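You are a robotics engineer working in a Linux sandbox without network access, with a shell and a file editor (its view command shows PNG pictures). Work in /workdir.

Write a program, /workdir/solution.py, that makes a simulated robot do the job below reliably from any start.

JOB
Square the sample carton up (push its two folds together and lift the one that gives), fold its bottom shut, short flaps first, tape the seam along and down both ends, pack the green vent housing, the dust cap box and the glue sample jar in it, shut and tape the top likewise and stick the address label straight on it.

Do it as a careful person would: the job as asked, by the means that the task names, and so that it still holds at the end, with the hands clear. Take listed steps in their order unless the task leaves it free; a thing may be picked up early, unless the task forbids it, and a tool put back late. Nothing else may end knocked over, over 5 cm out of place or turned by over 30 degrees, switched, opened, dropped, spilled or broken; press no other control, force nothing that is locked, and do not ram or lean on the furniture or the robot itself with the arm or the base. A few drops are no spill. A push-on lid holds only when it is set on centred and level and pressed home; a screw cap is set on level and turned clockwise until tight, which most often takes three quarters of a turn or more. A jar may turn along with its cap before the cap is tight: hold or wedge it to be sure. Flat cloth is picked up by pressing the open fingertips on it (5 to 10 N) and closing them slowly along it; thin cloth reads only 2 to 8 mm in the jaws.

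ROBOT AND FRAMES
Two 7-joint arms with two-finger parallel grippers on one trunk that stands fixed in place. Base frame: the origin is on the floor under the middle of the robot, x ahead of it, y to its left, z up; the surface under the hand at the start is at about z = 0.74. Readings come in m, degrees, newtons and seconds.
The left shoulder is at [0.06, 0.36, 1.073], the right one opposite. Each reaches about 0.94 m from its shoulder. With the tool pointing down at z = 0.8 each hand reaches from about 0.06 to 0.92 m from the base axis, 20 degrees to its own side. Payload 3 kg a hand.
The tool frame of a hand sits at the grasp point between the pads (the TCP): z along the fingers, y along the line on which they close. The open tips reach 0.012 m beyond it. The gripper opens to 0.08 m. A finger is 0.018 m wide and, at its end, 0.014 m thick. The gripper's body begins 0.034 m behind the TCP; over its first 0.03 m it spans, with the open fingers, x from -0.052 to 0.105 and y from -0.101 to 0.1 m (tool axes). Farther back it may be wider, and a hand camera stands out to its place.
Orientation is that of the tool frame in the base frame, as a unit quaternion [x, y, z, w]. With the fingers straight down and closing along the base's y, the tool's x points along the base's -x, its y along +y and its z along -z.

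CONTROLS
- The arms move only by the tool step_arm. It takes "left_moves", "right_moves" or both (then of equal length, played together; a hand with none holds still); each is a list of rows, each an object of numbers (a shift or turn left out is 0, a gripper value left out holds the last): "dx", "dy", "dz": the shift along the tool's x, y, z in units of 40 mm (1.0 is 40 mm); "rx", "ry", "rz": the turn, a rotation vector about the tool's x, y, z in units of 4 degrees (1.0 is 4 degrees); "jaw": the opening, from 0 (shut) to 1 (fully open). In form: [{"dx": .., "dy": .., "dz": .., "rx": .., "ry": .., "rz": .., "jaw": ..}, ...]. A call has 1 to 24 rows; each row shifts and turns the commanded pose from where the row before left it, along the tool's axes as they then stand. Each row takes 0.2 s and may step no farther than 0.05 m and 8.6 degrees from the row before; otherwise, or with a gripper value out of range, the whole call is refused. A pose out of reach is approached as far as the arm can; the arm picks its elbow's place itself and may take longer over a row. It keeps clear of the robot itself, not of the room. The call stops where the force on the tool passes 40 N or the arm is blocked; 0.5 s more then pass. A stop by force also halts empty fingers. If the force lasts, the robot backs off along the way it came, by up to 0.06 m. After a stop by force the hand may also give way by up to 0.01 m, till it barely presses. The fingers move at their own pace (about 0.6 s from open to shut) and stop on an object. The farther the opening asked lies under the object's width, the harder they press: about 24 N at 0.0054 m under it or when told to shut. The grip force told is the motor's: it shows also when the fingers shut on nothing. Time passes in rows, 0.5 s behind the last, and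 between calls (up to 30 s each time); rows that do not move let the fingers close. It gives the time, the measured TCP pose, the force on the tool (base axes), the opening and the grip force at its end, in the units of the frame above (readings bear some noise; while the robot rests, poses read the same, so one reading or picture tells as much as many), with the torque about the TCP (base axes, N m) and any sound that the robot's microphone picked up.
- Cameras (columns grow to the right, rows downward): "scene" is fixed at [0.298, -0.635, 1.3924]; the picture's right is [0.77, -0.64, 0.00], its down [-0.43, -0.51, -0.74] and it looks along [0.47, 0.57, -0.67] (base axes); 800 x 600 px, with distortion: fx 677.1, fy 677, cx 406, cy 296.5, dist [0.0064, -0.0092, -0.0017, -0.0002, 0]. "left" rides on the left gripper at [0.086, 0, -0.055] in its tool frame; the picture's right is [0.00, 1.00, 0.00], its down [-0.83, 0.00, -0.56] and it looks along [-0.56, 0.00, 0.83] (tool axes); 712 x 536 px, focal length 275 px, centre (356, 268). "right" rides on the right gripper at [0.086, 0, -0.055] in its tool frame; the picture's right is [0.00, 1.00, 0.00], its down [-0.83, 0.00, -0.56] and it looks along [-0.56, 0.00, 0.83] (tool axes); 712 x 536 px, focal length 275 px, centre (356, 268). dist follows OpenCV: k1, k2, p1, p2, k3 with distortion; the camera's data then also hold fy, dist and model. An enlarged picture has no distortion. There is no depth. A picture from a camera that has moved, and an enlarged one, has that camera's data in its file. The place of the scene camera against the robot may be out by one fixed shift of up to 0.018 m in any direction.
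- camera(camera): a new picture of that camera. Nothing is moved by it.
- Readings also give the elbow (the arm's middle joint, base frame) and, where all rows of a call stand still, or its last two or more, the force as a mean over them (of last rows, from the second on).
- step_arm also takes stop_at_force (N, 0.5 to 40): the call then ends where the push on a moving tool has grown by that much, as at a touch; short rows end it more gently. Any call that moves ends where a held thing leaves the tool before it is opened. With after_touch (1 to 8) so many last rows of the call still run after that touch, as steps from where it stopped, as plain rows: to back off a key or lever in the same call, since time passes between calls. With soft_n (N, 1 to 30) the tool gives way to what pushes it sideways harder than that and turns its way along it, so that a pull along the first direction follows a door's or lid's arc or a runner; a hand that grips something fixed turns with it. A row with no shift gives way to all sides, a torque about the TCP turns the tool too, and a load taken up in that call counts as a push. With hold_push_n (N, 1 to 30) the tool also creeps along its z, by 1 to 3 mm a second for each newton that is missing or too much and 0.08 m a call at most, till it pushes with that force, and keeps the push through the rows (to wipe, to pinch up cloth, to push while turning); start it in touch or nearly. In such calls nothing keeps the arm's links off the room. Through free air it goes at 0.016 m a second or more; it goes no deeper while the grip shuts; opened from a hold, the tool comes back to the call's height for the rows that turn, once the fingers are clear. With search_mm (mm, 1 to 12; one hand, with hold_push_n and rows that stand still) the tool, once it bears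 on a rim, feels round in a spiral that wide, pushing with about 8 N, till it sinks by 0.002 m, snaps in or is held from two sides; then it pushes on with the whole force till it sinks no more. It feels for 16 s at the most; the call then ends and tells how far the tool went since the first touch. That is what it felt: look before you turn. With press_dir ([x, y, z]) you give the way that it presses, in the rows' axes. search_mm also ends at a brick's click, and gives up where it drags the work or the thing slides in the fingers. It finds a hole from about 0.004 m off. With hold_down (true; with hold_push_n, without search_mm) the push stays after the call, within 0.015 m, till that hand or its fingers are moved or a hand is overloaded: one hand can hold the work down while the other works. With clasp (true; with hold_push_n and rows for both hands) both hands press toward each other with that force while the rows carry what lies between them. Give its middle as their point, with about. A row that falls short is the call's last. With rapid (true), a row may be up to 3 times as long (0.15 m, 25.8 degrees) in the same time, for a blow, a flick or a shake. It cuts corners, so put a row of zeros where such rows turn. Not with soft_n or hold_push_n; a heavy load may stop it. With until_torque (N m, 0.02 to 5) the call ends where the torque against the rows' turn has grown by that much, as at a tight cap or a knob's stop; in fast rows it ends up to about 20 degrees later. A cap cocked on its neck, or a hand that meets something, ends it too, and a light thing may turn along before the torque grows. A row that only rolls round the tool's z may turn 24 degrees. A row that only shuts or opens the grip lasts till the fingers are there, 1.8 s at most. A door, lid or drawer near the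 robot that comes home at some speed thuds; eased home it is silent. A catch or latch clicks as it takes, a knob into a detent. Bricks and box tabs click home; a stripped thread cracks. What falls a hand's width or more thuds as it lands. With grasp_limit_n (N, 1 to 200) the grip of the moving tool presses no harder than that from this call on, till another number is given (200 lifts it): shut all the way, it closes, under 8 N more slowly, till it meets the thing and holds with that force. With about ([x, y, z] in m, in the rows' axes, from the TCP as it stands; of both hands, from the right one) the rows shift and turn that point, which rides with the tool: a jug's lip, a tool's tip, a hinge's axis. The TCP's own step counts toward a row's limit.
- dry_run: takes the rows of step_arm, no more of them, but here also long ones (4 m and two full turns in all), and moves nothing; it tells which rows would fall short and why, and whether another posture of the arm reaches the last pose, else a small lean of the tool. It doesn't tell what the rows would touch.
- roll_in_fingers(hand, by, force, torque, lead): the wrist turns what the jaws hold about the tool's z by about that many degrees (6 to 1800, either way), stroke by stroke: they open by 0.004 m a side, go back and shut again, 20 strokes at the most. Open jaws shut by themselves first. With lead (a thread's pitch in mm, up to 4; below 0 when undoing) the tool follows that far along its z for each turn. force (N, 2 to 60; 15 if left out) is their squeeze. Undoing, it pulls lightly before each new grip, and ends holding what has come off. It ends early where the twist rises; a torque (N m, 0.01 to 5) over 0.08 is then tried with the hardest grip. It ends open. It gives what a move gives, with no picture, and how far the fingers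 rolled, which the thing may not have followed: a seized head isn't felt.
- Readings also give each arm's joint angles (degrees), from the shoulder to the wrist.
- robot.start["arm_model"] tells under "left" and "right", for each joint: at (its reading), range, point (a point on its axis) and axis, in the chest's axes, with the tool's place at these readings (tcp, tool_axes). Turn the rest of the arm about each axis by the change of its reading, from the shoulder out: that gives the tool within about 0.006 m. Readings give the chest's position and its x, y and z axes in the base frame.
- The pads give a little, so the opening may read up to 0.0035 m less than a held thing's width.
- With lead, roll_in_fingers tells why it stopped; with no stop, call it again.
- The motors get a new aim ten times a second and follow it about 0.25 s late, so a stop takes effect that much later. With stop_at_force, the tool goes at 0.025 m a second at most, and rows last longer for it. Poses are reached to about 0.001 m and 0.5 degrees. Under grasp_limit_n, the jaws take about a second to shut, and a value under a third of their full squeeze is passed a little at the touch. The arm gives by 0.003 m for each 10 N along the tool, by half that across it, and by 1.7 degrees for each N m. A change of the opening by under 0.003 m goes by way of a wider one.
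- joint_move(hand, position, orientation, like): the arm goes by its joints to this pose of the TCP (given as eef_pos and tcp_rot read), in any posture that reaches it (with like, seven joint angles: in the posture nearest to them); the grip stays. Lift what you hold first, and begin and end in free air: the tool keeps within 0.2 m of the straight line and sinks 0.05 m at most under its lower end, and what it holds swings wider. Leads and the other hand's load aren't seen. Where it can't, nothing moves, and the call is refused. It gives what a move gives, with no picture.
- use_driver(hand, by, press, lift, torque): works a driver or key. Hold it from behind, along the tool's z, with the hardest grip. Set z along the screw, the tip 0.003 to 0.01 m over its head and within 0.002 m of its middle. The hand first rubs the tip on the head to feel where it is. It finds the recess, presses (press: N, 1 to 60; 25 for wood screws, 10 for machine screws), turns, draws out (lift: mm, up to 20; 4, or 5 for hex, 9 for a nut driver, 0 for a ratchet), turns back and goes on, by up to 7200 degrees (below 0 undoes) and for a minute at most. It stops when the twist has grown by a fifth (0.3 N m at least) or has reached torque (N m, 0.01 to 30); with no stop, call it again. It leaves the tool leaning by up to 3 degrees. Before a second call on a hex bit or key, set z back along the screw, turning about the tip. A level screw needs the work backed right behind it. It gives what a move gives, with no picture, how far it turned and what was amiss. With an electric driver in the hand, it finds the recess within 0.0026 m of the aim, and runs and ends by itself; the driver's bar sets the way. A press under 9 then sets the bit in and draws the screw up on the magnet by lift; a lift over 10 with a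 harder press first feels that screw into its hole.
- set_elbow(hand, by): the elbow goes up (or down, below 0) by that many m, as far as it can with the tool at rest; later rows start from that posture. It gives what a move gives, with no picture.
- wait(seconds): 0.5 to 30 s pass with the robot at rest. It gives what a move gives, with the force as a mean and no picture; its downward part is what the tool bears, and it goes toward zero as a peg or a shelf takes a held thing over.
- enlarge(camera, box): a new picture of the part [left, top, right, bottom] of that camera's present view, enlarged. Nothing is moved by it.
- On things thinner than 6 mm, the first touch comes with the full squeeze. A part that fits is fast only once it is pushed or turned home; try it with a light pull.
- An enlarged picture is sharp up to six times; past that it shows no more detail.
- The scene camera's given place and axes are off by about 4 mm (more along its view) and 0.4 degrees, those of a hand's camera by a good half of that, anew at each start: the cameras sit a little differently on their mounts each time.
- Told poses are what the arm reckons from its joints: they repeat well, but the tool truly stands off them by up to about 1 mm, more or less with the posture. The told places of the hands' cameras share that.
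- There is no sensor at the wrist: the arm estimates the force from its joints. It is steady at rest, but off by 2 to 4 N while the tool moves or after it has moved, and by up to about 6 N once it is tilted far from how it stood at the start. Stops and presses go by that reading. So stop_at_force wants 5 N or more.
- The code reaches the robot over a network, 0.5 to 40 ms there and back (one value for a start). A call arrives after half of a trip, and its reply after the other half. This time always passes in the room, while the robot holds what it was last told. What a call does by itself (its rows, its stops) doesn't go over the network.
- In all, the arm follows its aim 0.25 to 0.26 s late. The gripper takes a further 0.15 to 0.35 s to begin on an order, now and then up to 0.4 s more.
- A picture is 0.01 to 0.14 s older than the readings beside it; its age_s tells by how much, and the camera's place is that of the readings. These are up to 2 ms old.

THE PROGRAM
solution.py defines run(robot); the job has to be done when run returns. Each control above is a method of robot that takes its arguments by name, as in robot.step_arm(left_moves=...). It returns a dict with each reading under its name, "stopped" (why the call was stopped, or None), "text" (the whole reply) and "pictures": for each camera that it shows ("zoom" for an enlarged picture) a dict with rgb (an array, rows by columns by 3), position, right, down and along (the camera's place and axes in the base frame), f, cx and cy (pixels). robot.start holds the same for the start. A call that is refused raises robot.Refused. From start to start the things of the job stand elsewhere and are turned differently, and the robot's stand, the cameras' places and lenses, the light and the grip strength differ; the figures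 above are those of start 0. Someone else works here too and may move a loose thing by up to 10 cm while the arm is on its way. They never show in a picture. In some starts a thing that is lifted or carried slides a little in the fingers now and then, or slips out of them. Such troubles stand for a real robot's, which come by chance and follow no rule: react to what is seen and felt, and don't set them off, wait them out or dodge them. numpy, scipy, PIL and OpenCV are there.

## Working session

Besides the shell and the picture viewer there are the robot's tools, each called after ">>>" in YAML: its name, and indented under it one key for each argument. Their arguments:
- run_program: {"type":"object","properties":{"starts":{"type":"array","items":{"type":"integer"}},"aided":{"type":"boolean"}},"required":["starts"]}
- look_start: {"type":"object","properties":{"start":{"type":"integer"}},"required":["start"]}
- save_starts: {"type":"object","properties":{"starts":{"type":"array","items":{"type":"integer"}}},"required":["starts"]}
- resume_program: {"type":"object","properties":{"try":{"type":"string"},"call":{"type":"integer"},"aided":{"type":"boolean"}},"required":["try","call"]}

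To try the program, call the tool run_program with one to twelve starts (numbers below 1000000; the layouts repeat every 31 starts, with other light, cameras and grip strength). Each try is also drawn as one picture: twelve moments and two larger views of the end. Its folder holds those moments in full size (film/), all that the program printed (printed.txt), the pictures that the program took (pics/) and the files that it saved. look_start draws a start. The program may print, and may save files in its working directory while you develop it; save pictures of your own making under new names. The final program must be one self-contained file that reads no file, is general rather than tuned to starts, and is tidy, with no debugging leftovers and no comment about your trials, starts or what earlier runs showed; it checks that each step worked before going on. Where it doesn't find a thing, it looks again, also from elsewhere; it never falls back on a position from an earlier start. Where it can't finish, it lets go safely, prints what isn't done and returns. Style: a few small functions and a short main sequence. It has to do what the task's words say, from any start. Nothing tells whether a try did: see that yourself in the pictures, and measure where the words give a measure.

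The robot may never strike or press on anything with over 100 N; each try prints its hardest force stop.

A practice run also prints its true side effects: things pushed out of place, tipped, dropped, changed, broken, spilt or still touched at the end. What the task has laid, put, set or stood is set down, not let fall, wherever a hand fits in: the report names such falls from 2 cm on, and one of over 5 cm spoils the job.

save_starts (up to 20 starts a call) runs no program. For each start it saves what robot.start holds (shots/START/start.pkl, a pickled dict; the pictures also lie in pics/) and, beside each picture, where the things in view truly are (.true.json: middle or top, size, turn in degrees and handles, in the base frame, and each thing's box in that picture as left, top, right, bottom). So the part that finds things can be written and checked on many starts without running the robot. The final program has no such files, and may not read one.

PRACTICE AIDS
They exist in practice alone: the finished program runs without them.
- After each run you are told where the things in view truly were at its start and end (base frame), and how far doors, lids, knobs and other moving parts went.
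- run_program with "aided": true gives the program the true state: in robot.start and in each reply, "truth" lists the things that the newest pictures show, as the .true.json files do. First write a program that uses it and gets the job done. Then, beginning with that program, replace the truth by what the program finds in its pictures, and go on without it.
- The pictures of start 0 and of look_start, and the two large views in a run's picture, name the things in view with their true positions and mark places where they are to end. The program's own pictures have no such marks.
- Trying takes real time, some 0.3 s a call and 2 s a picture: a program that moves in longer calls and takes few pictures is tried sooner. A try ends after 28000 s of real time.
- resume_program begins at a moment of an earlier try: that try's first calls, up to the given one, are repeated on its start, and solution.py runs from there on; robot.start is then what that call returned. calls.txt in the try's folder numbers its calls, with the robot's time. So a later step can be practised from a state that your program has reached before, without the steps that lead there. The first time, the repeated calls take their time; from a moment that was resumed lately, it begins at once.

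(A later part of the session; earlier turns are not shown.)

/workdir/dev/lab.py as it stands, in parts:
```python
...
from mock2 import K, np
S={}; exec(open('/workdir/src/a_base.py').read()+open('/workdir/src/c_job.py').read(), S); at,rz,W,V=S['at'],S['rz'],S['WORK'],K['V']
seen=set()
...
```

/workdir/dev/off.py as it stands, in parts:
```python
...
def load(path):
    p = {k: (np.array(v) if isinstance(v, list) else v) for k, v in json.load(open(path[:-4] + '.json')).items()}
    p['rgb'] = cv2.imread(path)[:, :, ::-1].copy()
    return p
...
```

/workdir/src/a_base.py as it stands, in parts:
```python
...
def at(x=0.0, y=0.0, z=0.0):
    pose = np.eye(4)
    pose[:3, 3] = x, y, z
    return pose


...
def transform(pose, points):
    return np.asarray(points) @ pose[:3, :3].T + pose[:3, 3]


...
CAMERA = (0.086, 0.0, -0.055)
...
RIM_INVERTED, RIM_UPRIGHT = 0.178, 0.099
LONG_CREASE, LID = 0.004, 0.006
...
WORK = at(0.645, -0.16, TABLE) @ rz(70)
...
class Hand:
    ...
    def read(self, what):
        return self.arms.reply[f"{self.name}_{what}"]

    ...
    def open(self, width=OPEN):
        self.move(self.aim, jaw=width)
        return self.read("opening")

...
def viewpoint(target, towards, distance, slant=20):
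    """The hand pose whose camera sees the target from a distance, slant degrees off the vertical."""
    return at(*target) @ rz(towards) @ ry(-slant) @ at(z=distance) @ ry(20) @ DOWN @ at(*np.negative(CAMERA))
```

>>> run_program:
  starts: [169,170,171,172,173,174,175,176,177,178,179,180]
  aided: false

```text
start 169: the program ran to its end; ended at 790 s after 360 calls; force stops 0; side effects: none; picture: runs/082_start169/film.png
truly, at the start (base frame, m): sample carton middle [0.664, -0.089, 0.742], turned -83.0 degrees; green vent housing middle [0.681, 0.118, 0.755], turned 88.0 degrees; sample carton inside top [0.619, -0.095, 0.823], turned -83.0 degrees; dust cap box middle [0.737, 0.254, 0.758], turned -112.0 degrees; glue sample jar middle [0.632, 0.301, 0.762], turned 67.0 degrees; address label middle [0.86, 0.194, 0.815], turned -66.0 degrees; sample carton back bottom flap middle [0.593, -0.259, 0.751], turned to 0.0 degrees (shut 90.0, open 0.0); sample carton front bottom flap middle [0.573, -0.101, 0.742], turned to 0.0 degrees (shut 90.0, open 0.0); sample carton left bottom flap middle [0.572, -0.06, 0.748], turned to 0.0 degrees (shut 90.0, open 0.0); sample carton back wall middle [0.683, -0.248, 0.751], turned to 178.0 degrees (shut 90.0, open 0.0); sample carton left wall middle [0.659, -0.049, 0.748], turned to 2.0 degrees (shut 90.0, open 0.0); sample carton back top flap middle [0.774, -0.237, 0.751], turned to 0.0 degrees (shut 90.0, open 0.0); label feeder middle [0.884, 0.205, 0.777], turned -66.0 degrees; sample carton front top flap middle [0.754, -0.078, 0.742], turned to 0.0 degrees (shut 90.0, open 0.0); sample carton left top flap middle [0.745, -0.039, 0.748], turned to 0.0 degrees (shut 90.0, open 0.0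)
truly, at the end (base frame, m): sample carton middle [0.615, -0.239, 0.792], turned 159.0 degrees; address label middle [0.633, -0.118, 0.845], turned -111.0 degrees; sample carton front top flap middle [0.63, -0.201, 0.843], turned to 90.2 degrees (shut 90.0, open 0.0); red tape gun middle [0.822, -0.51, 0.769], turned 14.0 degrees
truly, parts that move: sample carton back bottom flap turns from 90 (shut) to 0 (open) degrees: 0 at the start, -1.5 to 90.3 on the way, 90 at the end; sample carton front bottom flap turns from 90 (shut) to 0 (open) degrees: 0 at the start, -1.5 to 90.3 on the way, 90 at the end; sample carton left bottom flap turns from 90 (shut) to 0 (open) degrees: 0 at the start, -8.4 to 147 on the way, 89.7 at the end; sample carton back wall turns from 90 (shut) to 0 (open) degrees: 178 at the start, 49.4 to 178 on the way, 90.4 at the end; sample carton left wall turns from 90 (shut) to 0 (open) degrees: 2 at the start, 2 to 130.6 on the way, 89.6 at the end; sample carton back top flap turns from 90 (shut) to 0 (open) degrees: 0 at the start, -86.4 to 90.3 on the way, 90.3 at the end; sample carton front top flap turns from 90 (shut) to 0 (open) degrees: 0 at the start, -86.6 to 90.3 on the way, 90.2 at the end; sample carton left top flap turns from 90 (shut) to 0 (open) degrees: 0 at the start, -7.8 to 149.4 on the way, 90 at the end

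start 170: the program ran to its end; ended at 783 s after 349 calls; force stops 0; side effects: none; picture: runs/082_start170/film.png
truly, at the start (base frame, m): sample carton middle [0.715, -0.238, 0.742], turned -76.0 degrees; green vent housing middle [0.609, 0.006, 0.755], turned -51.0 degrees; sample carton inside top [0.672, -0.248, 0.823], turned -76.0 degrees; dust cap box middle [0.738, -0.023, 0.758], turned -156.0 degrees; glue sample jar middle [0.693, 0.252, 0.762], turned 154.0 degrees; address label middle [0.892, -0.007, 0.815], turned -117.0 degrees; sample carton left bottom flap middle [0.621, -0.22, 0.748], turned to 0.0 degrees (shut 90.0, open 0.0); sample carton front bottom flap middle [0.627, -0.26, 0.742], turned to 0.0 degrees (shut 90.0, open 0.0); sample carton back bottom flap middle [0.665, -0.415, 0.751], turned to 0.0 degrees (shut 90.0, open 0.0); sample carton left wall middle [0.706, -0.199, 0.748], turned to 2.0 degrees (shut 90.0, open 0.0); sample carton right bottom flap middle [0.678, -0.453, 0.745], turned to -0.0 degrees (shut 90.0, open 0.0); sample carton back wall middle [0.753, -0.393, 0.751], turned to 178.0 degrees (shut 90.0, open 0.0); sample carton right wall middle [0.763, -0.432, 0.745], turned to 2.0 degrees (shut 90.0, open 0.0); sample carton left top flap middle [0.791, -0.178, 0.748], turned to 0.0 degrees (shut 90.0, open 0.0); sample carton front top flap middle [0.804, -0.216, 0.742], turned to 0.0 degrees (shut 90.0, open 0.0)
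truly, at the end (base frame, m): sample carton middle [0.615, -0.238, 0.792], turned 159.0 degrees; address label middle [0.637, -0.123, 0.846], turned -111.0 degrees; red tape gun middle [0.768, -0.622, 0.769], turned 20.0 degrees; sample carton front top flap middle [0.63, -0.2, 0.843], turned to 90.2 degrees (shut 90.0, open 0.0)
truly, parts that move: sample carton left bottom flap turns from 90 (shut) to 0 (open) degrees: 0 at the start, -7.8 to 145.8 on the way, 89.7 at the end; sample carton front bottom flap turns from 90 (shut) to 0 (open) degrees: 0 at the start, 0 to 90.3 on the way, 90 at the end; sample carton back bottom flap turns from 90 (shut) to 0 (open) degrees: 0 at the start, 0 to 90.3 on the way, 90 at the end; sample carton left wall turns from 90 (shut) to 0 (open) degrees: 2 at the start, 2 to 131 on the way, 89.6 at the end; sample carton right bottom flap turns from 90 (shut) to 0 (open) degrees: -0 at the start, -8 to 147.7 on the way, 89.7 at the end; sample carton back wall turns from 90 (shut) to 0 (open) degrees: 178 at the start, 49 to 178 on the way, 90.4 at the end; sample carton right wall turns from 90 (shut) to 0 (open) degrees: 2 at the start, 2 to 131 on the way, 89.6 at the end; sample carton left top flap turns from 90 (shut) to 0 (open) degrees: 0 at the start, -7.9 to 149.9 on the way, 90.4 at the end

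start 171: the program ran to its end; ended at 828 s after 367 calls; force stops 0; side effects: none; picture: runs/082_start171/film.png
truly, at the start (base frame, m): sample carton middle [0.715, -0.34, 0.742], turned -78.0 degrees; green vent housing middle [0.674, -0.029, 0.755], turned -16.0 degrees; sample carton inside top [0.672, -0.35, 0.823], turned -78.0 degrees; dust cap box middle [0.627, 0.077, 0.758], turned -161.0 degrees; glue sample jar middle [0.669, -0.133, 0.762], turned 110.0 degrees; address label middle [0.879, -0.038, 0.815], turned -81.0 degrees; sample carton left bottom flap middle [0.621, -0.319, 0.748], turned to 0.0 degrees (shut 90.0, open 0.0); sample carton front bottom flap middle [0.626, -0.359, 0.742], turned to 0.0 degrees (shut 90.0, open 0.0); sample carton left wall middle [0.707, -0.301, 0.748], turned to 2.0 degrees (shut 90.0, open 0.0); sample carton back bottom flap middle [0.659, -0.516, 0.751], turned to 0.0 degrees (shut 90.0, open 0.0); sample carton right bottom flap middle [0.671, -0.554, 0.745], turned to -0.0 degrees (shut 90.0, open 0.0); sample carton back wall middle [0.749, -0.497, 0.751], turned to 178.0 degrees (shut 90.0, open 0.0); sample carton left top flap middle [0.792, -0.283, 0.748], turned to 0.0 degrees (shut 90.0, open 0.0); sample carton front top flap middle [0.805, -0.321, 0.742], turned to 0.0 degrees (shut 90.0, open 0.0); sample carton right wall middle [0.757, -0.536, 0.745], turned to 2.0 degrees (shut 90.0, open 0.0); sample carton back top flap middle [0.838, -0.478, 0.751], turned to 0.0 degrees (shut 90.0, open 0.0)
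truly, at the end (base frame, m): sample carton middle [0.612, -0.237, 0.792], turned 159.0 degrees; address label middle [0.636, -0.12, 0.845], turned -110.0 degrees; sample carton front top flap middle [0.626, -0.199, 0.843], turned to 90.2 degrees (shut 90.0, open 0.0)
truly, parts that move: sample carton left bottom flap turns from 90 (shut) to 0 (open) degrees: 0 at the start, -7.6 to 143.8 on the way, 89.7 at the end; sample carton front bottom flap turns from 90 (shut) to 0 (open) degrees: 0 at the start, 0 to 90.3 on the way, 90 at the end; sample carton left wall turns from 90 (shut) to 0 (open) degrees: 2 at the start, 2 to 131.2 on the way, 89.5 at the end; sample carton back bottom flap turns from 90 (shut) to 0 (open) degrees: 0 at the start, 0 to 90.3 on the way, 90 at the end; sample carton right bottom flap turns from 90 (shut) to 0 (open) degrees: -0 at the start, -7.8 to 147 on the way, 89.7 at the end; sample carton back wall turns from 90 (shut) to 0 (open) degrees: 178 at the start, 48.8 to 178 on the way, 90.5 at the end; sample carton left top flap turns from 90 (shut) to 0 (open) degrees: 0 at the start, -8 to 150.8 on the way, 90.8 at the end; sample carton front top flap turns from 90 (shut) to 0 (open) degrees: 0 at the start, -87.5 to 90.3 on the way, 90.2 at the end

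start 172: the program ran to its end; ended at 908 s after 418 calls; force stops 2, the hardest at 40 N; side effects: none; picture: runs/082_start172/film.png
truly, at the start (base frame, m): sample carton middle [0.687, -0.195, 0.742], turned -98.0 degrees; green vent housing middle [0.57, 0.078, 0.755], turned -88.0 degrees; sample carton inside top [0.643, -0.189, 0.823], turned -98.0 degrees; dust cap box middle [0.677, 0.145, 0.758], turned -1.0 degrees; glue sample jar middle [0.888, -0.111, 0.762], turned -27.0 degrees; address label middle [0.89, 0.084, 0.815], turned -110.0 degrees; sample carton back bottom flap middle [0.574, -0.341, 0.751], turned to 0.0 degrees (shut 90.0, open 0.0); sample carton back wall middle [0.665, -0.353, 0.751], turned to 178.0 degrees (shut 90.0, open 0.0); sample carton right bottom flap middle [0.573, -0.381, 0.745], turned to -0.0 degrees (shut 90.0, open 0.0); sample carton right wall middle [0.659, -0.393, 0.745], turned to 2.0 degrees (shut 90.0, open 0.0); sample carton front bottom flap middle [0.597, -0.182, 0.742], turned to 0.0 degrees (shut 90.0, open 0.0); sample carton left bottom flap middle [0.606, -0.143, 0.748], turned to 0.0 degrees (shut 90.0, open 0.0); sample carton left wall middle [0.693, -0.155, 0.748], turned to 2.0 degrees (shut 90.0, open 0.0); sample carton back top flap middle [0.755, -0.366, 0.751], turned to 0.0 degrees (shut 90.0, open 0.0); sample carton right top flap middle [0.746, -0.405, 0.745], turned to -0.0 degrees (shut 90.0, open 0.0); sample carton front top flap middle [0.778, -0.208, 0.742], turned to 0.0 degrees (shut 90.0, open 0.0)
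truly, at the end (base frame, m): sample carton middle [0.614, -0.234, 0.792], turned 159.0 degrees; address label middle [0.637, -0.117, 0.845], turned -111.0 degrees; red tape gun middle [0.788, -0.661, 0.769], turned -14.0 degrees; sample carton front top flap middle [0.628, -0.196, 0.843], turned to 90.3 degrees (shut 90.0, open 0.0)
truly, parts that move: sample carton back bottom flap turns from 90 (shut) to 0 (open) degrees: 0 at the start, 0 to 90.3 on the way, 90 at the end; sample carton back wall turns from 90 (shut) to 0 (open) degrees: 178 at the start, 48.1 to 178 on the way, 90.2 at the end; sample carton right bottom flap turns from 90 (shut) to 0 (open) degrees: -0 at the start, -8 to 150.2 on the way, 89.7 at the end; sample carton right wall turns from 90 (shut) to 0 (open) degrees: 2 at the start, 2 to 131.9 on the way, 89.8 at the end; sample carton front bottom flap turns from 90 (shut) to 0 (open) degrees: 0 at the start, 0 to 90.3 on the way, 90 at the end; sample carton left bottom flap turns from 90 (shut) to 0 (open) degrees: 0 at the start, -7.6 to 145 on the way, 89.7 at the end; sample carton left wall turns from 90 (shut) to 0 (open) degrees: 2 at the start, 2 to 131.9 on the way, 89.8 at the end; sample carton back top flap turns from 90 (shut) to 0 (open) degrees: 0 at the start, -86.5 to 90.3 on the way, 90.3 at the end
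Trouble: a pose is out of reach.
Trouble: no room to grasp the dust cap box.
Trouble: stopped in row 4 (left hand): the force on the tool passed its limit at 40 N (the readings are from after the stop); the commanded pose is now the measured one.

start 173: the program ran to its end; ended at 863 s after 404 calls; force stops 0; side effects: none; picture: runs/082_start173/film.png
truly, at the start (base frame, m): sample carton middle [0.73, -0.19, 0.742], turned -90.0 degrees; green vent housing middle [0.615, 0.055, 0.755], turned -87.0 degrees; sample carton inside top [0.685, -0.19, 0.823], turned -90.0 degrees; dust cap box middle [0.736, 0.208, 0.758], turned -90.0 degrees; glue sample jar middle [0.693, 0.087, 0.762], turned 73.0 degrees; address label middle [0.86, 0.06, 0.815], turned -90.0 degrees; sample carton back bottom flap middle [0.639, -0.35, 0.751], turned to 0.0 degrees (shut 90.0, open 0.0); sample carton front bottom flap middle [0.639, -0.19, 0.742], turned to 0.0 degrees (shut 90.0, open 0.0); sample carton left bottom flap middle [0.643, -0.15, 0.748], turned to 0.0 degrees (shut 90.0, open 0.0); sample carton right bottom flap middle [0.642, -0.39, 0.745], turned to -0.0 degrees (shut 90.0, open 0.0); sample carton back wall middle [0.73, -0.35, 0.751], turned to 178.0 degrees (shut 90.0, open 0.0); sample carton left wall middle [0.73, -0.15, 0.748], turned to 2.0 degrees (shut 90.0, open 0.0); sample carton right wall middle [0.73, -0.391, 0.745], turned to 2.0 degrees (shut 90.0, open 0.0); label feeder middle [0.886, 0.06, 0.777], turned -90.0 degrees; sample carton back top flap middle [0.821, -0.35, 0.751], turned to 0.0 degrees (shut 90.0, open 0.0); sample carton front top flap middle [0.821, -0.19, 0.742], turned to 0.0 degrees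 (shut 90.0, open 0.0)
truly, at the end (base frame, m): sample carton middle [0.615, -0.232, 0.792], turned 160.0 degrees; address label middle [0.635, -0.115, 0.845], turned -110.0 degrees; red tape gun middle [0.766, -0.61, 0.769], turned 10.0 degrees; sample carton front top flap middle [0.629, -0.194, 0.843], turned to 90.2 degrees (shut 90.0, open 0.0)
truly, parts that move: sample carton back bottom flap turns from 90 (shut) to 0 (open) degrees: 0 at the start, 0 to 90.3 on the way, 90 at the end; sample carton front bottom flap turns from 90 (shut) to 0 (open) degrees: 0 at the start, 0 to 90.3 on the way, 90 at the end; sample carton left bottom flap turns from 90 (shut) to 0 (open) degrees: 0 at the start, -7.5 to 144.3 on the way, 89.7 at the end; sample carton right bottom flap turns from 90 (shut) to 0 (open) degrees: -0 at the start, -7.7 to 150.1 on the way, 89.7 at the end; sample carton back wall turns from 90 (shut) to 0 (open) degrees: 178 at the start, 48.2 to 178 on the way, 90.2 at the end; sample carton left wall turns from 90 (shut) to 0 (open) degrees: 2 at the start, 2 to 131.8 on the way, 89.8 at the end; sample carton right wall turns from 90 (shut) to 0 (open) degrees: 2 at the start, 2 to 131.8 on the way, 89.8 at the end; sample carton back top flap turns from 90 (shut) to 0 (open) degrees: 0 at the start, -85.9 to 90.3 on the way, 90.3 at the end
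Trouble: stopped in row 24 (left hand): the held thing left the tool; the commanded pose is now the measured one.
Trouble: stopped in row 12 (left hand): the held thing left the tool; the commanded pose is now the measured one.

start 174: the program ran to its end; ended at 1473 s after 665 calls; force stops 1, the hardest at 40 N; side effects: none; picture: runs/082_start174/film.png
truly, at the start (base frame, m): sample carton middle [0.73, -0.24, 0.742], turned -90.0 degrees; green vent housing middle [0.609, -0.048, 0.755], turned 126.0 degrees; sample carton inside top [0.685, -0.24, 0.823], turned -90.0 degrees; dust cap box middle [0.743, 0.07, 0.758], turned -106.0 degrees; glue sample jar middle [0.731, -0.074, 0.762], turned 154.0 degrees; address label middle [0.86, 0.01, 0.815], turned -90.0 degrees; sample carton back bottom flap middle [0.639, -0.4, 0.751], turned to 0.0 degrees (shut 90.0, open 0.0); sample carton right bottom flap middle [0.643, -0.44, 0.745], turned to -0.0 degrees (shut 90.0, open 0.0); sample carton front bottom flap middle [0.639, -0.24, 0.742], turned to 0.0 degrees (shut 90.0, open 0.0); sample carton left bottom flap middle [0.643, -0.2, 0.748], turned to 0.0 degrees (shut 90.0, open 0.0); sample carton back wall middle [0.73, -0.4, 0.751], turned to 178.0 degrees (shut 90.0, open 0.0); sample carton right wall middle [0.73, -0.44, 0.745], turned to 2.0 degrees (shut 90.0, open 0.0); sample carton left wall middle [0.73, -0.2, 0.748], turned to 2.0 degrees (shut 90.0, open 0.0); label feeder middle [0.886, 0.01, 0.777], turned -90.0 degrees
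truly, at the end (base frame, m): sample carton middle [0.616, -0.237, 0.792], turned 160.0 degrees; address label middle [0.633, -0.118, 0.845], turned -111.0 degrees; red tape gun middle [0.764, -0.662, 0.769], turned 10.0 degrees; sample carton front top flap middle [0.63, -0.199, 0.843], turned to 90.2 degrees (shut 90.0, open 0.0)
truly, parts that move: sample carton back bottom flap turns from 90 (shut) to 0 (open) degrees: 0 at the start, 0 to 90.3 on the way, 90 at the end; sample carton right bottom flap turns from 90 (shut) to 0 (open) degrees: -0 at the start, -7.6 to 149.8 on the way, 89.7 at the end; sample carton front bottom flap turns from 90 (shut) to 0 (open) degrees: 0 at the start, 0 to 90.3 on the way, 90 at the end; sample carton left bottom flap turns from 90 (shut) to 0 (open) degrees: 0 at the start, -7.6 to 142.6 on the way, 89.7 at the end; sample carton back wall turns from 90 (shut) to 0 (open) degrees: 178 at the start, 47.4 to 178 on the way, 90.4 at the end; sample carton right wall turns from 90 (shut) to 0 (open) degrees: 2 at the start, 2 to 132.6 on the way, 89.6 at the end; sample carton left wall turns from 90 (shut) to 0 (open) degrees: 2 at the start, 2 to 132.6 on the way, 89.6 at the end; sample carton back top flap turns from 90 (shut) to 0 (open) degrees: 0 at the start, -86.5 to 90.3 on the way, 90.3 at the end
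Trouble: stopped in row 8 (left hand): the held thing left the tool; the commanded pose is now the measured one.
Trouble: the tape gun has slipped out of the fingers.
Trouble: the short flaps do not stay down.
Trouble: the short flaps do not stay down.
Trouble: the short flaps do not stay down.
Trouble: stopped in row 2 (right hand): the held thing left the tool; the commanded pose is now the measured one.
Trouble: the tape gun has slipped out of the fingers.
Trouble: stopped in row 10 (right hand): the force on the tool passed its limit at 40 N (the readings are from after the stop); the commanded pose is now the measured one.

start 175: the program ran to its end; ended at 797 s after 351 calls; force stops 0; side effects: none; picture: runs/082_start175/film.png
truly, at the start (base frame, m): sample carton middle [0.686, -0.203, 0.742], turned -56.0 degrees; green vent housing middle [0.629, 0.038, 0.755], turned -83.0 degrees; sample carton inside top [0.648, -0.227, 0.823], turned -56.0 degrees; dust cap box middle [0.776, 0.229, 0.758], turned -166.0 degrees; glue sample jar middle [0.708, 0.016, 0.762], turned -12.0 degrees; address label middle [0.79, 0.048, 0.815], turned -91.0 degrees; sample carton left bottom flap middle [0.591, -0.218, 0.748], turned to 0.0 degrees (shut 90.0, open 0.0); sample carton front bottom flap middle [0.61, -0.253, 0.742], turned to 0.0 degrees (shut 90.0, open 0.0); sample carton back bottom flap middle [0.698, -0.387, 0.751], turned to 0.0 degrees (shut 90.0, open 0.0); sample carton left wall middle [0.664, -0.169, 0.748], turned to 2.0 degrees (shut 90.0, open 0.0); sample carton back wall middle [0.774, -0.336, 0.751], turned to 178.0 degrees (shut 90.0, open 0.0); label feeder middle [0.816, 0.047, 0.777], turned -91.0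 degrees; sample carton left top flap middle [0.736, -0.121, 0.748], turned to 0.0 degrees (shut 90.0, open 0.0); sample carton front top flap middle [0.762, -0.152, 0.742], turned to 0.0 degrees (shut 90.0, open 0.0); sample carton back top flap middle [0.85, -0.286, 0.751], turned to 0.0 degrees (shut 90.0, open 0.0)
truly, at the end (base frame, m): sample carton middle [0.616, -0.242, 0.792], turned 159.0 degrees; address label middle [0.638, -0.122, 0.845], turned -111.0 degrees; sample carton front top flap middle [0.63, -0.204, 0.843], turned to 90.1 degrees (shut 90.0, open 0.0); red tape gun middle [0.819, -0.587, 0.769], turned -6.0 degrees
truly, parts that move: sample carton left bottom flap turns from 90 (shut) to 0 (open) degrees: 0 at the start, -7.6 to 145.8 on the way, 89.7 at the end; sample carton front bottom flap turns from 90 (shut) to 0 (open) degrees: 0 at the start, 0 to 90.3 on the way, 90 at the end; sample carton back bottom flap turns from 90 (shut) to 0 (open) degrees: 0 at the start, 0 to 90.3 on the way, 90 at the end; sample carton left wall turns from 90 (shut) to 0 (open) degrees: 2 at the start, 2 to 131.5 on the way, 89.4 at the end; sample carton back wall turns from 90 (shut) to 0 (open) degrees: 178 at the start, 48.5 to 178 on the way, 90.6 at the end; sample carton left top flap turns from 90 (shut) to 0 (open) degrees: 0 at the start, -7.9 to 147 on the way, 90 at the end; sample carton front top flap turns from 90 (shut) to 0 (open) degrees: 0 at the start, -87.4 to 90.3 on the way, 90.1 at the end; sample carton back top flap turns from 90 (shut) to 0 (open) degrees: 0 at the start, -85.9 to 90.3 on the way, 90.3 at the end

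start 176: the program ran to its end; ended at 819 s after 360 calls; force stops 0; side effects: none; picture: runs/082_start176/film.png
truly, at the start (base frame, m): sample carton middle [0.712, -0.17, 0.742], turned -91.0 degrees; green vent housing middle [0.704, 0.125, 0.755], turned 65.0 degrees; sample carton inside top [0.667, -0.169, 0.823], turned -91.0 degrees; dust cap box middle [0.864, 0.215, 0.758], turned -101.0 degrees; glue sample jar middle [0.586, 0.027, 0.762], turned 15.0 degrees; address label middle [0.883, 0.08, 0.815], turned -88.0 degrees; sample carton back bottom flap middle [0.617, -0.328, 0.751], turned to 0.0 degrees (shut 90.0, open 0.0); sample carton right bottom flap middle [0.62, -0.368, 0.745], turned to -0.0 degrees (shut 90.0, open 0.0); sample carton back wall middle [0.708, -0.33, 0.751], turned to 178.0 degrees (shut 90.0, open 0.0); sample carton front bottom flap middle [0.62, -0.168, 0.742], turned to 0.0 degrees (shut 90.0, open 0.0); sample carton right wall middle [0.707, -0.37, 0.745], turned to 2.0 degrees (shut 90.0, open 0.0); sample carton left bottom flap middle [0.625, -0.128, 0.748], turned to 0.0 degrees (shut 90.0, open 0.0); label feeder middle [0.909, 0.08, 0.777], turned -88.0 degrees; sample carton left wall middle [0.712, -0.13, 0.748], turned to 2.0 degrees (shut 90.0, open 0.0); sample carton back top flap middle [0.799, -0.332, 0.751], turned to 0.0 degrees (shut 90.0, open 0.0); sample carton right top flap middle [0.795, -0.372, 0.745], turned to -0.0 degrees (shut 90.0, open 0.0)
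truly, at the end (base frame, m): sample carton middle [0.613, -0.235, 0.792], turned 159.0 degrees; address label middle [0.641, -0.118, 0.845], turned -111.0 degrees; sample carton front top flap middle [0.627, -0.197, 0.843], turned to 90.1 degrees (shut 90.0, open 0.0); red tape gun middle [0.838, -0.588, 0.769], turned 21.0 degrees
truly, parts that move: sample carton back bottom flap turns from 90 (shut) to 0 (open) degrees: 0 at the start, 0 to 90.3 on the way, 90 at the end; sample carton right bottom flap turns from 90 (shut) to 0 (open) degrees: -0 at the start, -7.7 to 146.6 on the way, 89.7 at the end; sample carton back wall turns from 90 (shut) to 0 (open) degrees: 178 at the start, 47.4 to 178 on the way, 90.3 at the end; sample carton front bottom flap turns from 90 (shut) to 0 (open) degrees: 0 at the start, 0 to 90.3 on the way, 90 at the end; sample carton right wall turns from 90 (shut) to 0 (open) degrees: 2 at the start, 2 to 132.6 on the way, 89.7 at the end; sample carton left bottom flap turns from 90 (shut) to 0 (open) degrees: 0 at the start, -7.7 to 146.4 on the way, 89.7 at the end; sample carton left wall turns from 90 (shut) to 0 (open) degrees: 2 at the start, 2 to 132.6 on the way, 89.7 at the end; sample carton back top flap turns from 90 (shut) to 0 (open) degrees: 0 at the start, -86.5 to 90.3 on the way, 90.3 at the end

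start 177: the program ran to its end; ended at 801 s after 359 calls; force stops 0; side effects: none; picture: runs/082_start177/film.png
truly, at the start (base frame, m): sample carton middle [0.728, -0.187, 0.742], turned -80.0 degrees; green vent housing middle [0.651, 0.02, 0.755], turned 78.0 degrees; sample carton inside top [0.684, -0.195, 0.823], turned -80.0 degrees; dust cap box middle [0.754, 0.159, 0.758], turned -110.0 degrees; glue sample jar middle [0.747, 0.0, 0.762], turned 24.0 degrees; address label middle [0.883, 0.126, 0.815], turned -90.0 degrees; sample carton front bottom flap middle [0.638, -0.203, 0.742], turned to 0.0 degrees (shut 90.0, open 0.0); sample carton left bottom flap middle [0.635, -0.163, 0.748], turned to 0.0 degrees (shut 90.0, open 0.0); sample carton back bottom flap middle [0.667, -0.36, 0.751], turned to 0.0 degrees (shut 90.0, open 0.0); sample carton left wall middle [0.721, -0.147, 0.748], turned to 2.0 degrees (shut 90.0, open 0.0); sample carton right bottom flap middle [0.678, -0.399, 0.745], turned to -0.0 degrees (shut 90.0, open 0.0); sample carton back wall middle [0.757, -0.344, 0.751], turned to 178.0 degrees (shut 90.0, open 0.0); sample carton right wall middle [0.764, -0.384, 0.745], turned to 2.0 degrees (shut 90.0, open 0.0); sample carton left top flap middle [0.807, -0.132, 0.748], turned to 0.0 degrees (shut 90.0, open 0.0); sample carton front top flap middle [0.818, -0.171, 0.742], turned to 0.0 degrees (shut 90.0, open 0.0); label feeder middle [0.909, 0.126, 0.777], turned -90.0 degrees
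truly, at the end (base frame, m): sample carton middle [0.614, -0.243, 0.792], turned 157.0 degrees; address label middle [0.636, -0.123, 0.845], turned -113.0 degrees; sample carton front top flap middle [0.63, -0.205, 0.843], turned to 90.1 degrees (shut 90.0, open 0.0)
truly, parts that move: sample carton front bottom flap turns from 90 (shut) to 0 (open) degrees: 0 at the start, 0 to 90.3 on the way, 90 at the end; sample carton left bottom flap turns from 90 (shut) to 0 (open) degrees: 0 at the start, -7.6 to 147.2 on the way, 89.7 at the end; sample carton back bottom flap turns from 90 (shut) to 0 (open) degrees: 0 at the start, 0 to 90.3 on the way, 90 at the end; sample carton left wall turns from 90 (shut) to 0 (open) degrees: 2 at the start, 2 to 131.4 on the way, 89 at the end; sample carton right bottom flap turns from 90 (shut) to 0 (open) degrees: -0 at the start, -7.5 to 148.2 on the way, 89.7 at the end; sample carton back wall turns from 90 (shut) to 0 (open) degrees: 178 at the start, 48.6 to 178 on the way, 91 at the end; sample carton right wall turns from 90 (shut) to 0 (open) degrees: 2 at the start, 2 to 131.4 on the way, 89 at the end; sample carton left top flap turns from 90 (shut) to 0 (open) degrees: 0 at the start, -7.9 to 148.7 on the way, 90 at the end

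start 178: the program ran to its end; ended at 764 s after 339 calls; force stops 0; side effects: none; picture: runs/082_start178/film.png
truly, at the start (base frame, m): sample carton middle [0.724, -0.205, 0.742], turned -84.0 degrees; green vent housing middle [0.628, 0.104, 0.755], turned -67.0 degrees; sample carton inside top [0.679, -0.209, 0.823], turned -84.0 degrees; dust cap box middle [0.751, 0.247, 0.758], turned -112.0 degrees; glue sample jar middle [0.746, -0.013, 0.762], turned -90.0 degrees; address label middle [0.89, 0.093, 0.815], turned -98.0 degrees; sample carton front bottom flap middle [0.633, -0.214, 0.742], turned to 0.0 degrees (shut 90.0, open 0.0); sample carton left bottom flap middle [0.632, -0.174, 0.748], turned to 0.0 degrees (shut 90.0, open 0.0); sample carton back bottom flap middle [0.649, -0.373, 0.751], turned to 0.0 degrees (shut 90.0, open 0.0); sample carton right bottom flap middle [0.657, -0.413, 0.745], turned to -0.0 degrees (shut 90.0, open 0.0); sample carton left wall middle [0.719, -0.165, 0.748], turned to 2.0 degrees (shut 90.0, open 0.0); sample carton back wall middle [0.74, -0.364, 0.751], turned to 178.0 degrees (shut 90.0, open 0.0); sample carton right wall middle [0.744, -0.404, 0.745], turned to 2.0 degrees (shut 90.0, open 0.0); sample carton left top flap middle [0.806, -0.156, 0.748], turned to 0.0 degrees (shut 90.0, open 0.0); sample carton front top flap middle [0.814, -0.195, 0.742], turned to 0.0 degrees (shut 90.0, open 0.0); sample carton back top flap middle [0.831, -0.354, 0.751], turned to 0.0 degrees (shut 90.0, open 0.0)
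truly, at the end (base frame, m): sample carton middle [0.612, -0.239, 0.792], turned 159.0 degrees; address label middle [0.638, -0.123, 0.845], turned -111.0 degrees; red tape gun middle [0.759, -0.559, 0.769], turned -1.0 degrees; sample carton front top flap middle [0.627, -0.201, 0.843], turned to 90.2 degrees (shut 90.0, open 0.0)
truly, parts that move: sample carton front bottom flap turns from 90 (shut) to 0 (open) degrees: 0 at the start, 0 to 90.3 on the way, 90 at the end; sample carton left bottom flap turns from 90 (shut) to 0 (open) degrees: 0 at the start, -7.8 to 145.9 on the way, 89.7 at the end; sample carton back bottom flap turns from 90 (shut) to 0 (open) degrees: 0 at the start, 0 to 90.3 on the way, 90 at the end; sample carton right bottom flap turns from 90 (shut) to 0 (open) degrees: -0 at the start, -7.8 to 146.5 on the way, 89.7 at the end; sample carton left wall turns from 90 (shut) to 0 (open) degrees: 2 at the start, 2 to 131 on the way, 89.4 at the end; sample carton back wall turns from 90 (shut) to 0 (open) degrees: 178 at the start, 49 to 178 on the way, 90.6 at the end; sample carton right wall turns from 90 (shut) to 0 (open) degrees: 2 at the start, 2 to 131 on the way, 89.4 at the end; sample carton left top flap turns from 90 (shut) to 0 (open) degrees: 0 at the start, -7.6 to 146.6 on the way, 90 at the end

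start 179: the program ran to its end; ended at 1021 s after 446 calls; force stops 0; side effects: none; picture: runs/082_start179/film.png
truly, at the start (base frame, m): sample carton middle [0.73, -0.19, 0.742], turned -90.0 degrees; green vent housing middle [0.592, 0.094, 0.755], turned -78.0 degrees; sample carton inside top [0.685, -0.19, 0.823], turned -90.0 degrees; dust cap box middle [0.675, 0.155, 0.758], turned 88.0 degrees; glue sample jar middle [0.715, -0.04, 0.762], turned 175.0 degrees; address label middle [0.86, 0.06, 0.815], turned -90.0 degrees; sample carton back bottom flap middle [0.639, -0.35, 0.751], turned to 0.0 degrees (shut 90.0, open 0.0); sample carton right bottom flap middle [0.642, -0.39, 0.745], turned to -0.0 degrees (shut 90.0, open 0.0); sample carton front bottom flap middle [0.639, -0.19, 0.742], turned to 0.0 degrees (shut 90.0, open 0.0); sample carton left bottom flap middle [0.643, -0.15, 0.748], turned to 0.0 degrees (shut 90.0, open 0.0); sample carton back wall middle [0.73, -0.35, 0.751], turned to 178.0 degrees (shut 90.0, open 0.0); label feeder middle [0.886, 0.06, 0.777], turned -90.0 degrees
truly, at the end (base frame, m): sample carton middle [0.623, -0.234, 0.792], turned 162.0 degrees; address label middle [0.638, -0.114, 0.845], turned -108.0 degrees; red tape gun middle [0.767, -0.61, 0.769], turned 10.0 degrees; sample carton front top flap middle [0.635, -0.195, 0.843], turned to 90.2 degrees (shut 90.0, open 0.0)
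truly, parts that move: sample carton back bottom flap turns from 90 (shut) to 0 (open) degrees: 0 at the start, 0 to 90.3 on the way, 90 at the end; sample carton right bottom flap turns from 90 (shut) to 0 (open) degrees: -0 at the start, -7.4 to 148.2 on the way, 89.7 at the end; sample carton front bottom flap turns from 90 (shut) to 0 (open) degrees: 0 at the start, 0 to 90.3 on the way, 90 at the end; sample carton left bottom flap turns from 90 (shut) to 0 (open) degrees: 0 at the start, -7.7 to 145.2 on the way, 89.7 at the end; sample carton back wall turns from 90 (shut) to 0 (open) degrees: 178 at the start, 48.5 to 178 on the way, 90.9 at the end; sample carton right wall turns from 90 (shut) to 0 (open) degrees: 2 at the start, 2 to 131.5 on the way, 89.1 at the end; sample carton back top flap turns from 90 (shut) to 0 (open) degrees: 0 at the start, -86.5 to 90.3 on the way, 90.3 at the end; sample carton right top flap turns from 90 (shut) to 0 (open) degrees: -0 at the start, -7.5 to 138.9 on the way, 90 at the end
Trouble: stopped in row 18 (right hand): the held thing left the tool; the commanded pose is now the measured one.

start 180: the program ran to its end; ended at 746 s after 329 calls; force stops 0; side effects: none; picture: runs/082_start180/film.png
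truly, at the start (base frame, m): sample carton middle [0.73, -0.19, 0.742], turned -90.0 degrees; green vent housing middle [0.714, 0.025, 0.755], turned 146.0 degrees; sample carton inside top [0.685, -0.19, 0.823], turned -90.0 degrees; dust cap box middle [0.627, 0.182, 0.758], turned 64.0 degrees; glue sample jar middle [0.729, 0.125, 0.762], turned -124.0 degrees; address label middle [0.86, 0.06, 0.815], turned -90.0 degrees; sample carton back bottom flap middle [0.639, -0.35, 0.751], turned to 0.0 degrees (shut 90.0, open 0.0); sample carton right bottom flap middle [0.643, -0.39, 0.745], turned to -0.0 degrees (shut 90.0, open 0.0); sample carton front bottom flap middle [0.639, -0.19, 0.742], turned to 0.0 degrees (shut 90.0, open 0.0); sample carton left bottom flap middle [0.643, -0.15, 0.748], turned to 0.0 degrees (shut 90.0, open 0.0); sample carton back wall middle [0.73, -0.35, 0.751], turned to 178.0 degrees (shut 90.0, open 0.0); sample carton right wall middle [0.73, -0.39, 0.745], turned to 2.0 degrees (shut 90.0, open 0.0); sample carton left wall middle [0.73, -0.15, 0.748], turned to 2.0 degrees (shut 90.0, open 0.0); sample carton back top flap middle [0.821, -0.35, 0.751], turned to 0.0 degrees (shut 90.0, open 0.0); sample carton right top flap middle [0.817, -0.39, 0.745], turned to -0.0 degrees (shut 90.0, open 0.0); sample carton front top flap middle [0.821, -0.19, 0.742], turned to 0.0 degrees (shut 90.0, open 0.0)
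truly, at the end (base frame, m): sample carton middle [0.612, -0.24, 0.792], turned 159.0 degrees; address label middle [0.635, -0.122, 0.845], turned -111.0 degrees; red tape gun middle [0.763, -0.613, 0.769], turned 11.0 degrees; sample carton front top flap middle [0.626, -0.202, 0.843], turned to 90.2 degrees (shut 90.0, open 0.0)
truly, parts that move: sample carton back bottom flap turns from 90 (shut) to 0 (open) degrees: 0 at the start, 0 to 90.3 on the way, 90 at the end; sample carton right bottom flap turns from 90 (shut) to 0 (open) degrees: -0 at the start, -7.3 to 149.3 on the way, 89.7 at the end; sample carton front bottom flap turns from 90 (shut) to 0 (open) degrees: 0 at the start, 0 to 90.3 on the way, 90 at the end; sample carton left bottom flap turns from 90 (shut) to 0 (open) degrees: 0 at the start, -7.4 to 145 on the way, 89.7 at the end; sample carton back wall turns from 90 (shut) to 0 (open) degrees: 178 at the start, 49.1 to 178 on the way, 90.7 at the end; sample carton right wall turns from 90 (shut) to 0 (open) degrees: 2 at the start, 2 to 130.9 on the way, 89.3 at the end; sample carton left wall turns from 90 (shut) to 0 (open) degrees: 2 at the start, 2 to 130.9 on the way, 89.3 at the end; sample carton back top flap turns from 90 (shut) to 0 (open) degrees: 0 at the start, -85.6 to 90.3 on the way, 90.3 at the end
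```

```bash
cd /workdir && mkdir -p bak/082 && cp src/*.py solution.py bak/082/; ls runs/082_start174 runs/082_start174/film; ls runs/082_start169/pics | tail -12; head -5 runs/082_start174/calls.txt
```

```text
runs/082_start174:
calls.txt
film
film.png
pics
printed.txt
solution.py

runs/082_start174/film:
00_0s.png
01_52s.png
02_90s.png
03_150s.png
04_218s.png
05_347s.png
06_490s.png
07_718s.png
08_842s.png
09_1041s.png
10_1217s.png
11_1473s.png
369_right.json
369_right.png
371_left.json
371_left.png
372_right.json
372_right.png
376_left.json
376_left.png
383_left.json
383_left.png
401_right.json
401_right.png
1 2.7 s step_arm
2 2.7 s camera
3 2.9 s camera
4 3.1 s camera
5 3.2 s camera
```

View /workdir/runs/082_start174/film.png

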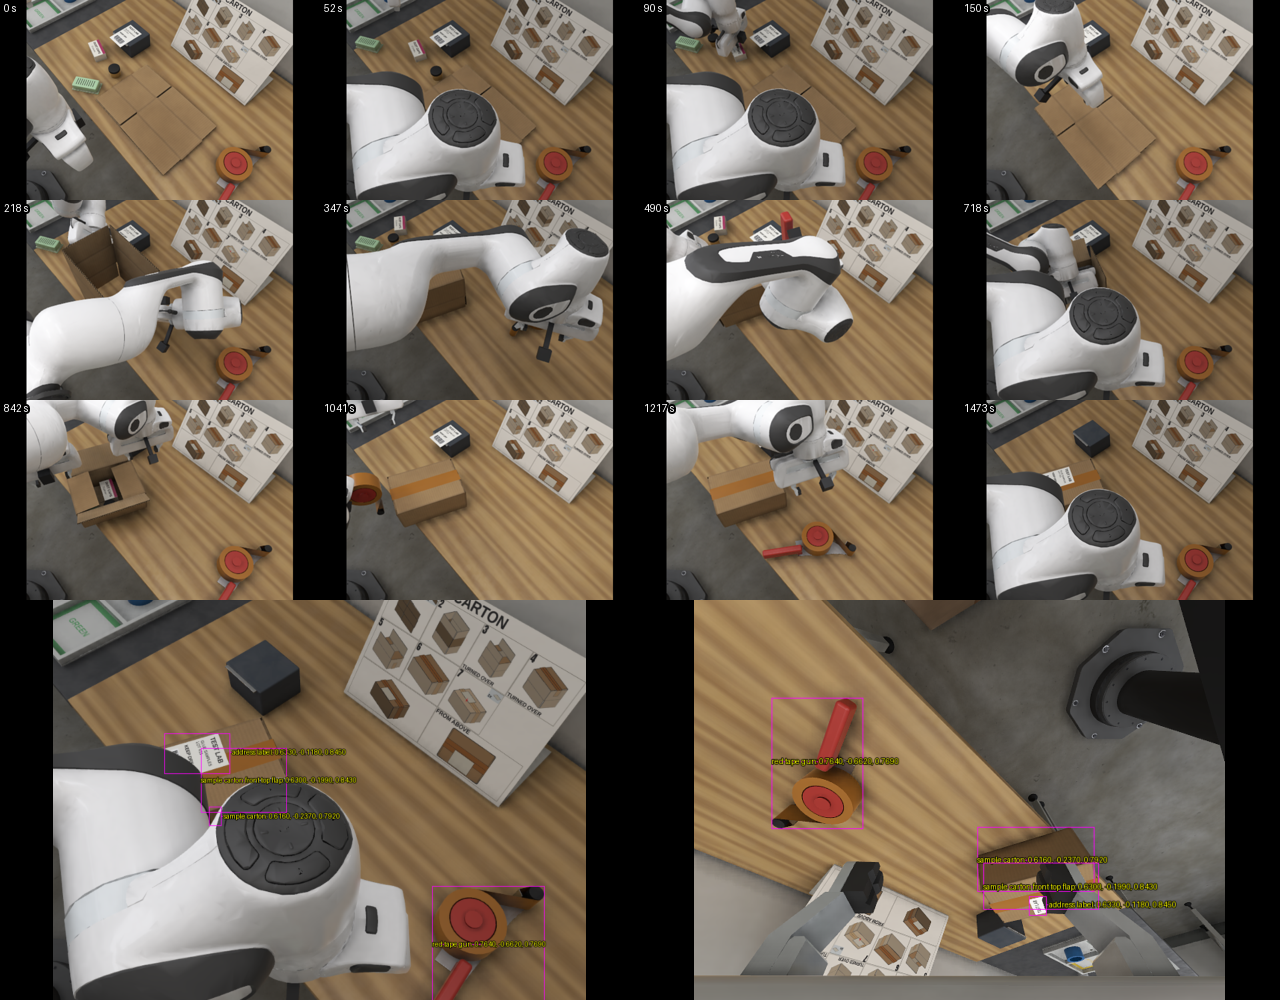

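```bash
cd /workdir && cat > ends <<'EOF'
#!/usr/bin/env python3
# ends RUN: last picture (label) of each try -> v/m.jpg
import sys,glob,cv2,numpy as np
T=[]
for D in sorted(glob.glob(f'/workdir/runs/{sys.argv[1]}*')):
    P=sorted(glob.glob(D+'/pics/*_right.png')); im=cv2.imread(P[-1])[20:420,110:610]; im=cv2.resize(im,(400,320),interpolation=cv2.INTER_AREA)
    cv2.putText(im,D[-3:],(4,20),0,.7,(0,255,255),2); T.append(im)
while len(T)%4: T.append(T[0]*0)
cv2.imwrite('/workdir/v/m.jpg',np.vstack([np.hstack(T[i:i+4]) for i in range(0,len(T),4)]))
EOF
chmod +x ends; ./ends 082; cat runs/082_start169/pics/372_right.json
```

```text
{"position": [0.5478, -0.3622, 1.1458], "right": [-0.9038, 0.428, -0.0025], "down": [0.2725, 0.5801, 0.7676], "along": [0.33, 0.6931, -0.6408], "f": 274.7, "cx": 356.0, "cy": 268.0, "age_s": 0.037}
```

View /workdir/v/m.jpg

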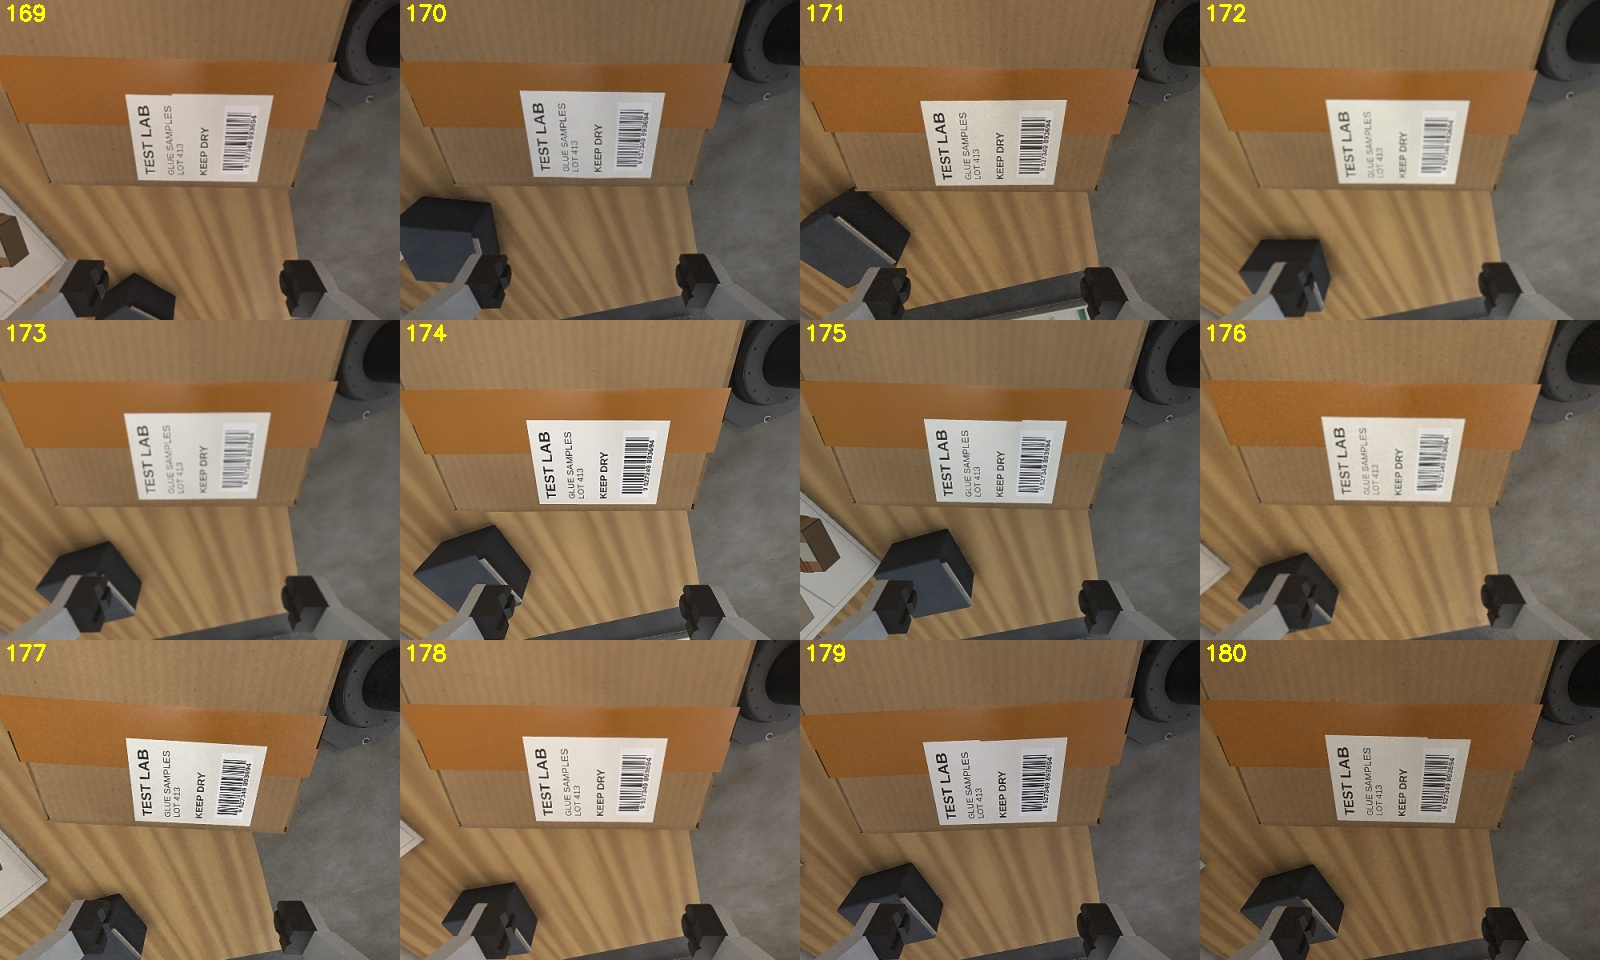

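```bash
cd /workdir && cat > tails <<'EOF'
#!/usr/bin/env python3
# tails RUN: rectified end walls (bottom near/far, top near/far; line = 5 cm down) and the last look inside -> v/m.jpg
import sys,glob,cv2,json,numpy as np
exec(open('/workdir/src/a_base.py').read())
def rect(f,pts):
    j=json.load(open(f[:-3]+'json')); s=(pts-j['position'])@np.array([j['right'],j['down'],j['along']]).T
    return cv2.remap(cv2.imread(f),np.float32(j['f']*s[...,:2]/s[...,2:]+(j['cx'],j['cy'])),None,cv2.INTER_LINEAR)
R=[]
for D in sorted(glob.glob(f'/workdir/runs/{sys.argv[1]}*')):
    F=sorted(glob.glob(D+'/pics/*t.png')); P=np.array([json.load(open(f[:-3]+'json'))['position'] for f in F]); row=[]
    for rim in (RIM_INVERTED,RIM_UPRIGHT):
        for side in (1,-1):
            lid=WORK@at(z=rim+LID); want=transform(viewpoint(transform(lid,(0,side*.12,-LID)),-20 if side>0 else 125,.2,48),CAMERA)
            ok=np.flatnonzero((np.linalg.norm(P-want,axis=1)<.06)&(abs(P[:,2]-want[2])<.02))
            u,v=np.meshgrid(np.linspace(-.07,.07,140),np.linspace(.03,-.11,140))
            im=rect(F[ok[-1]],transform(lid,np.dstack([u,0*u+side*.123,v]))) if len(ok) else np.zeros((140,140,3),np.uint8)
            im[80,::4]=(255,255,0); im[30,::4]=(255,255,0); row.append(im)
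    ok=[i for i in range(len(F)) if 'left' in F[i] and np.linalg.norm(P[i]-transform(WORK,(0,0,.33)))<.045]
    u,v=np.meshgrid(np.linspace(.14,-.14,200),np.linspace(.098,-.098,140))
    im=rect(F[ok[-1]],transform(WORK,np.dstack([v,u,0*u+.035]))) if ok else np.zeros((140,200,3),np.uint8)
    cv2.putText(im,D[-3:],(4,20),0,.6,(0,255,255),2); R.append(np.hstack(row+[im,np.zeros((140,8,3),np.uint8)]))
if len(R)%2: R.append(R[0]*0)
cv2.imwrite('/workdir/v/m.jpg',np.vstack([np.hstack(R[i:i+2]) for i in range(0,len(R),2)]))
EOF
chmod +x tails; ./tails 082
```

```text
(no output)
```

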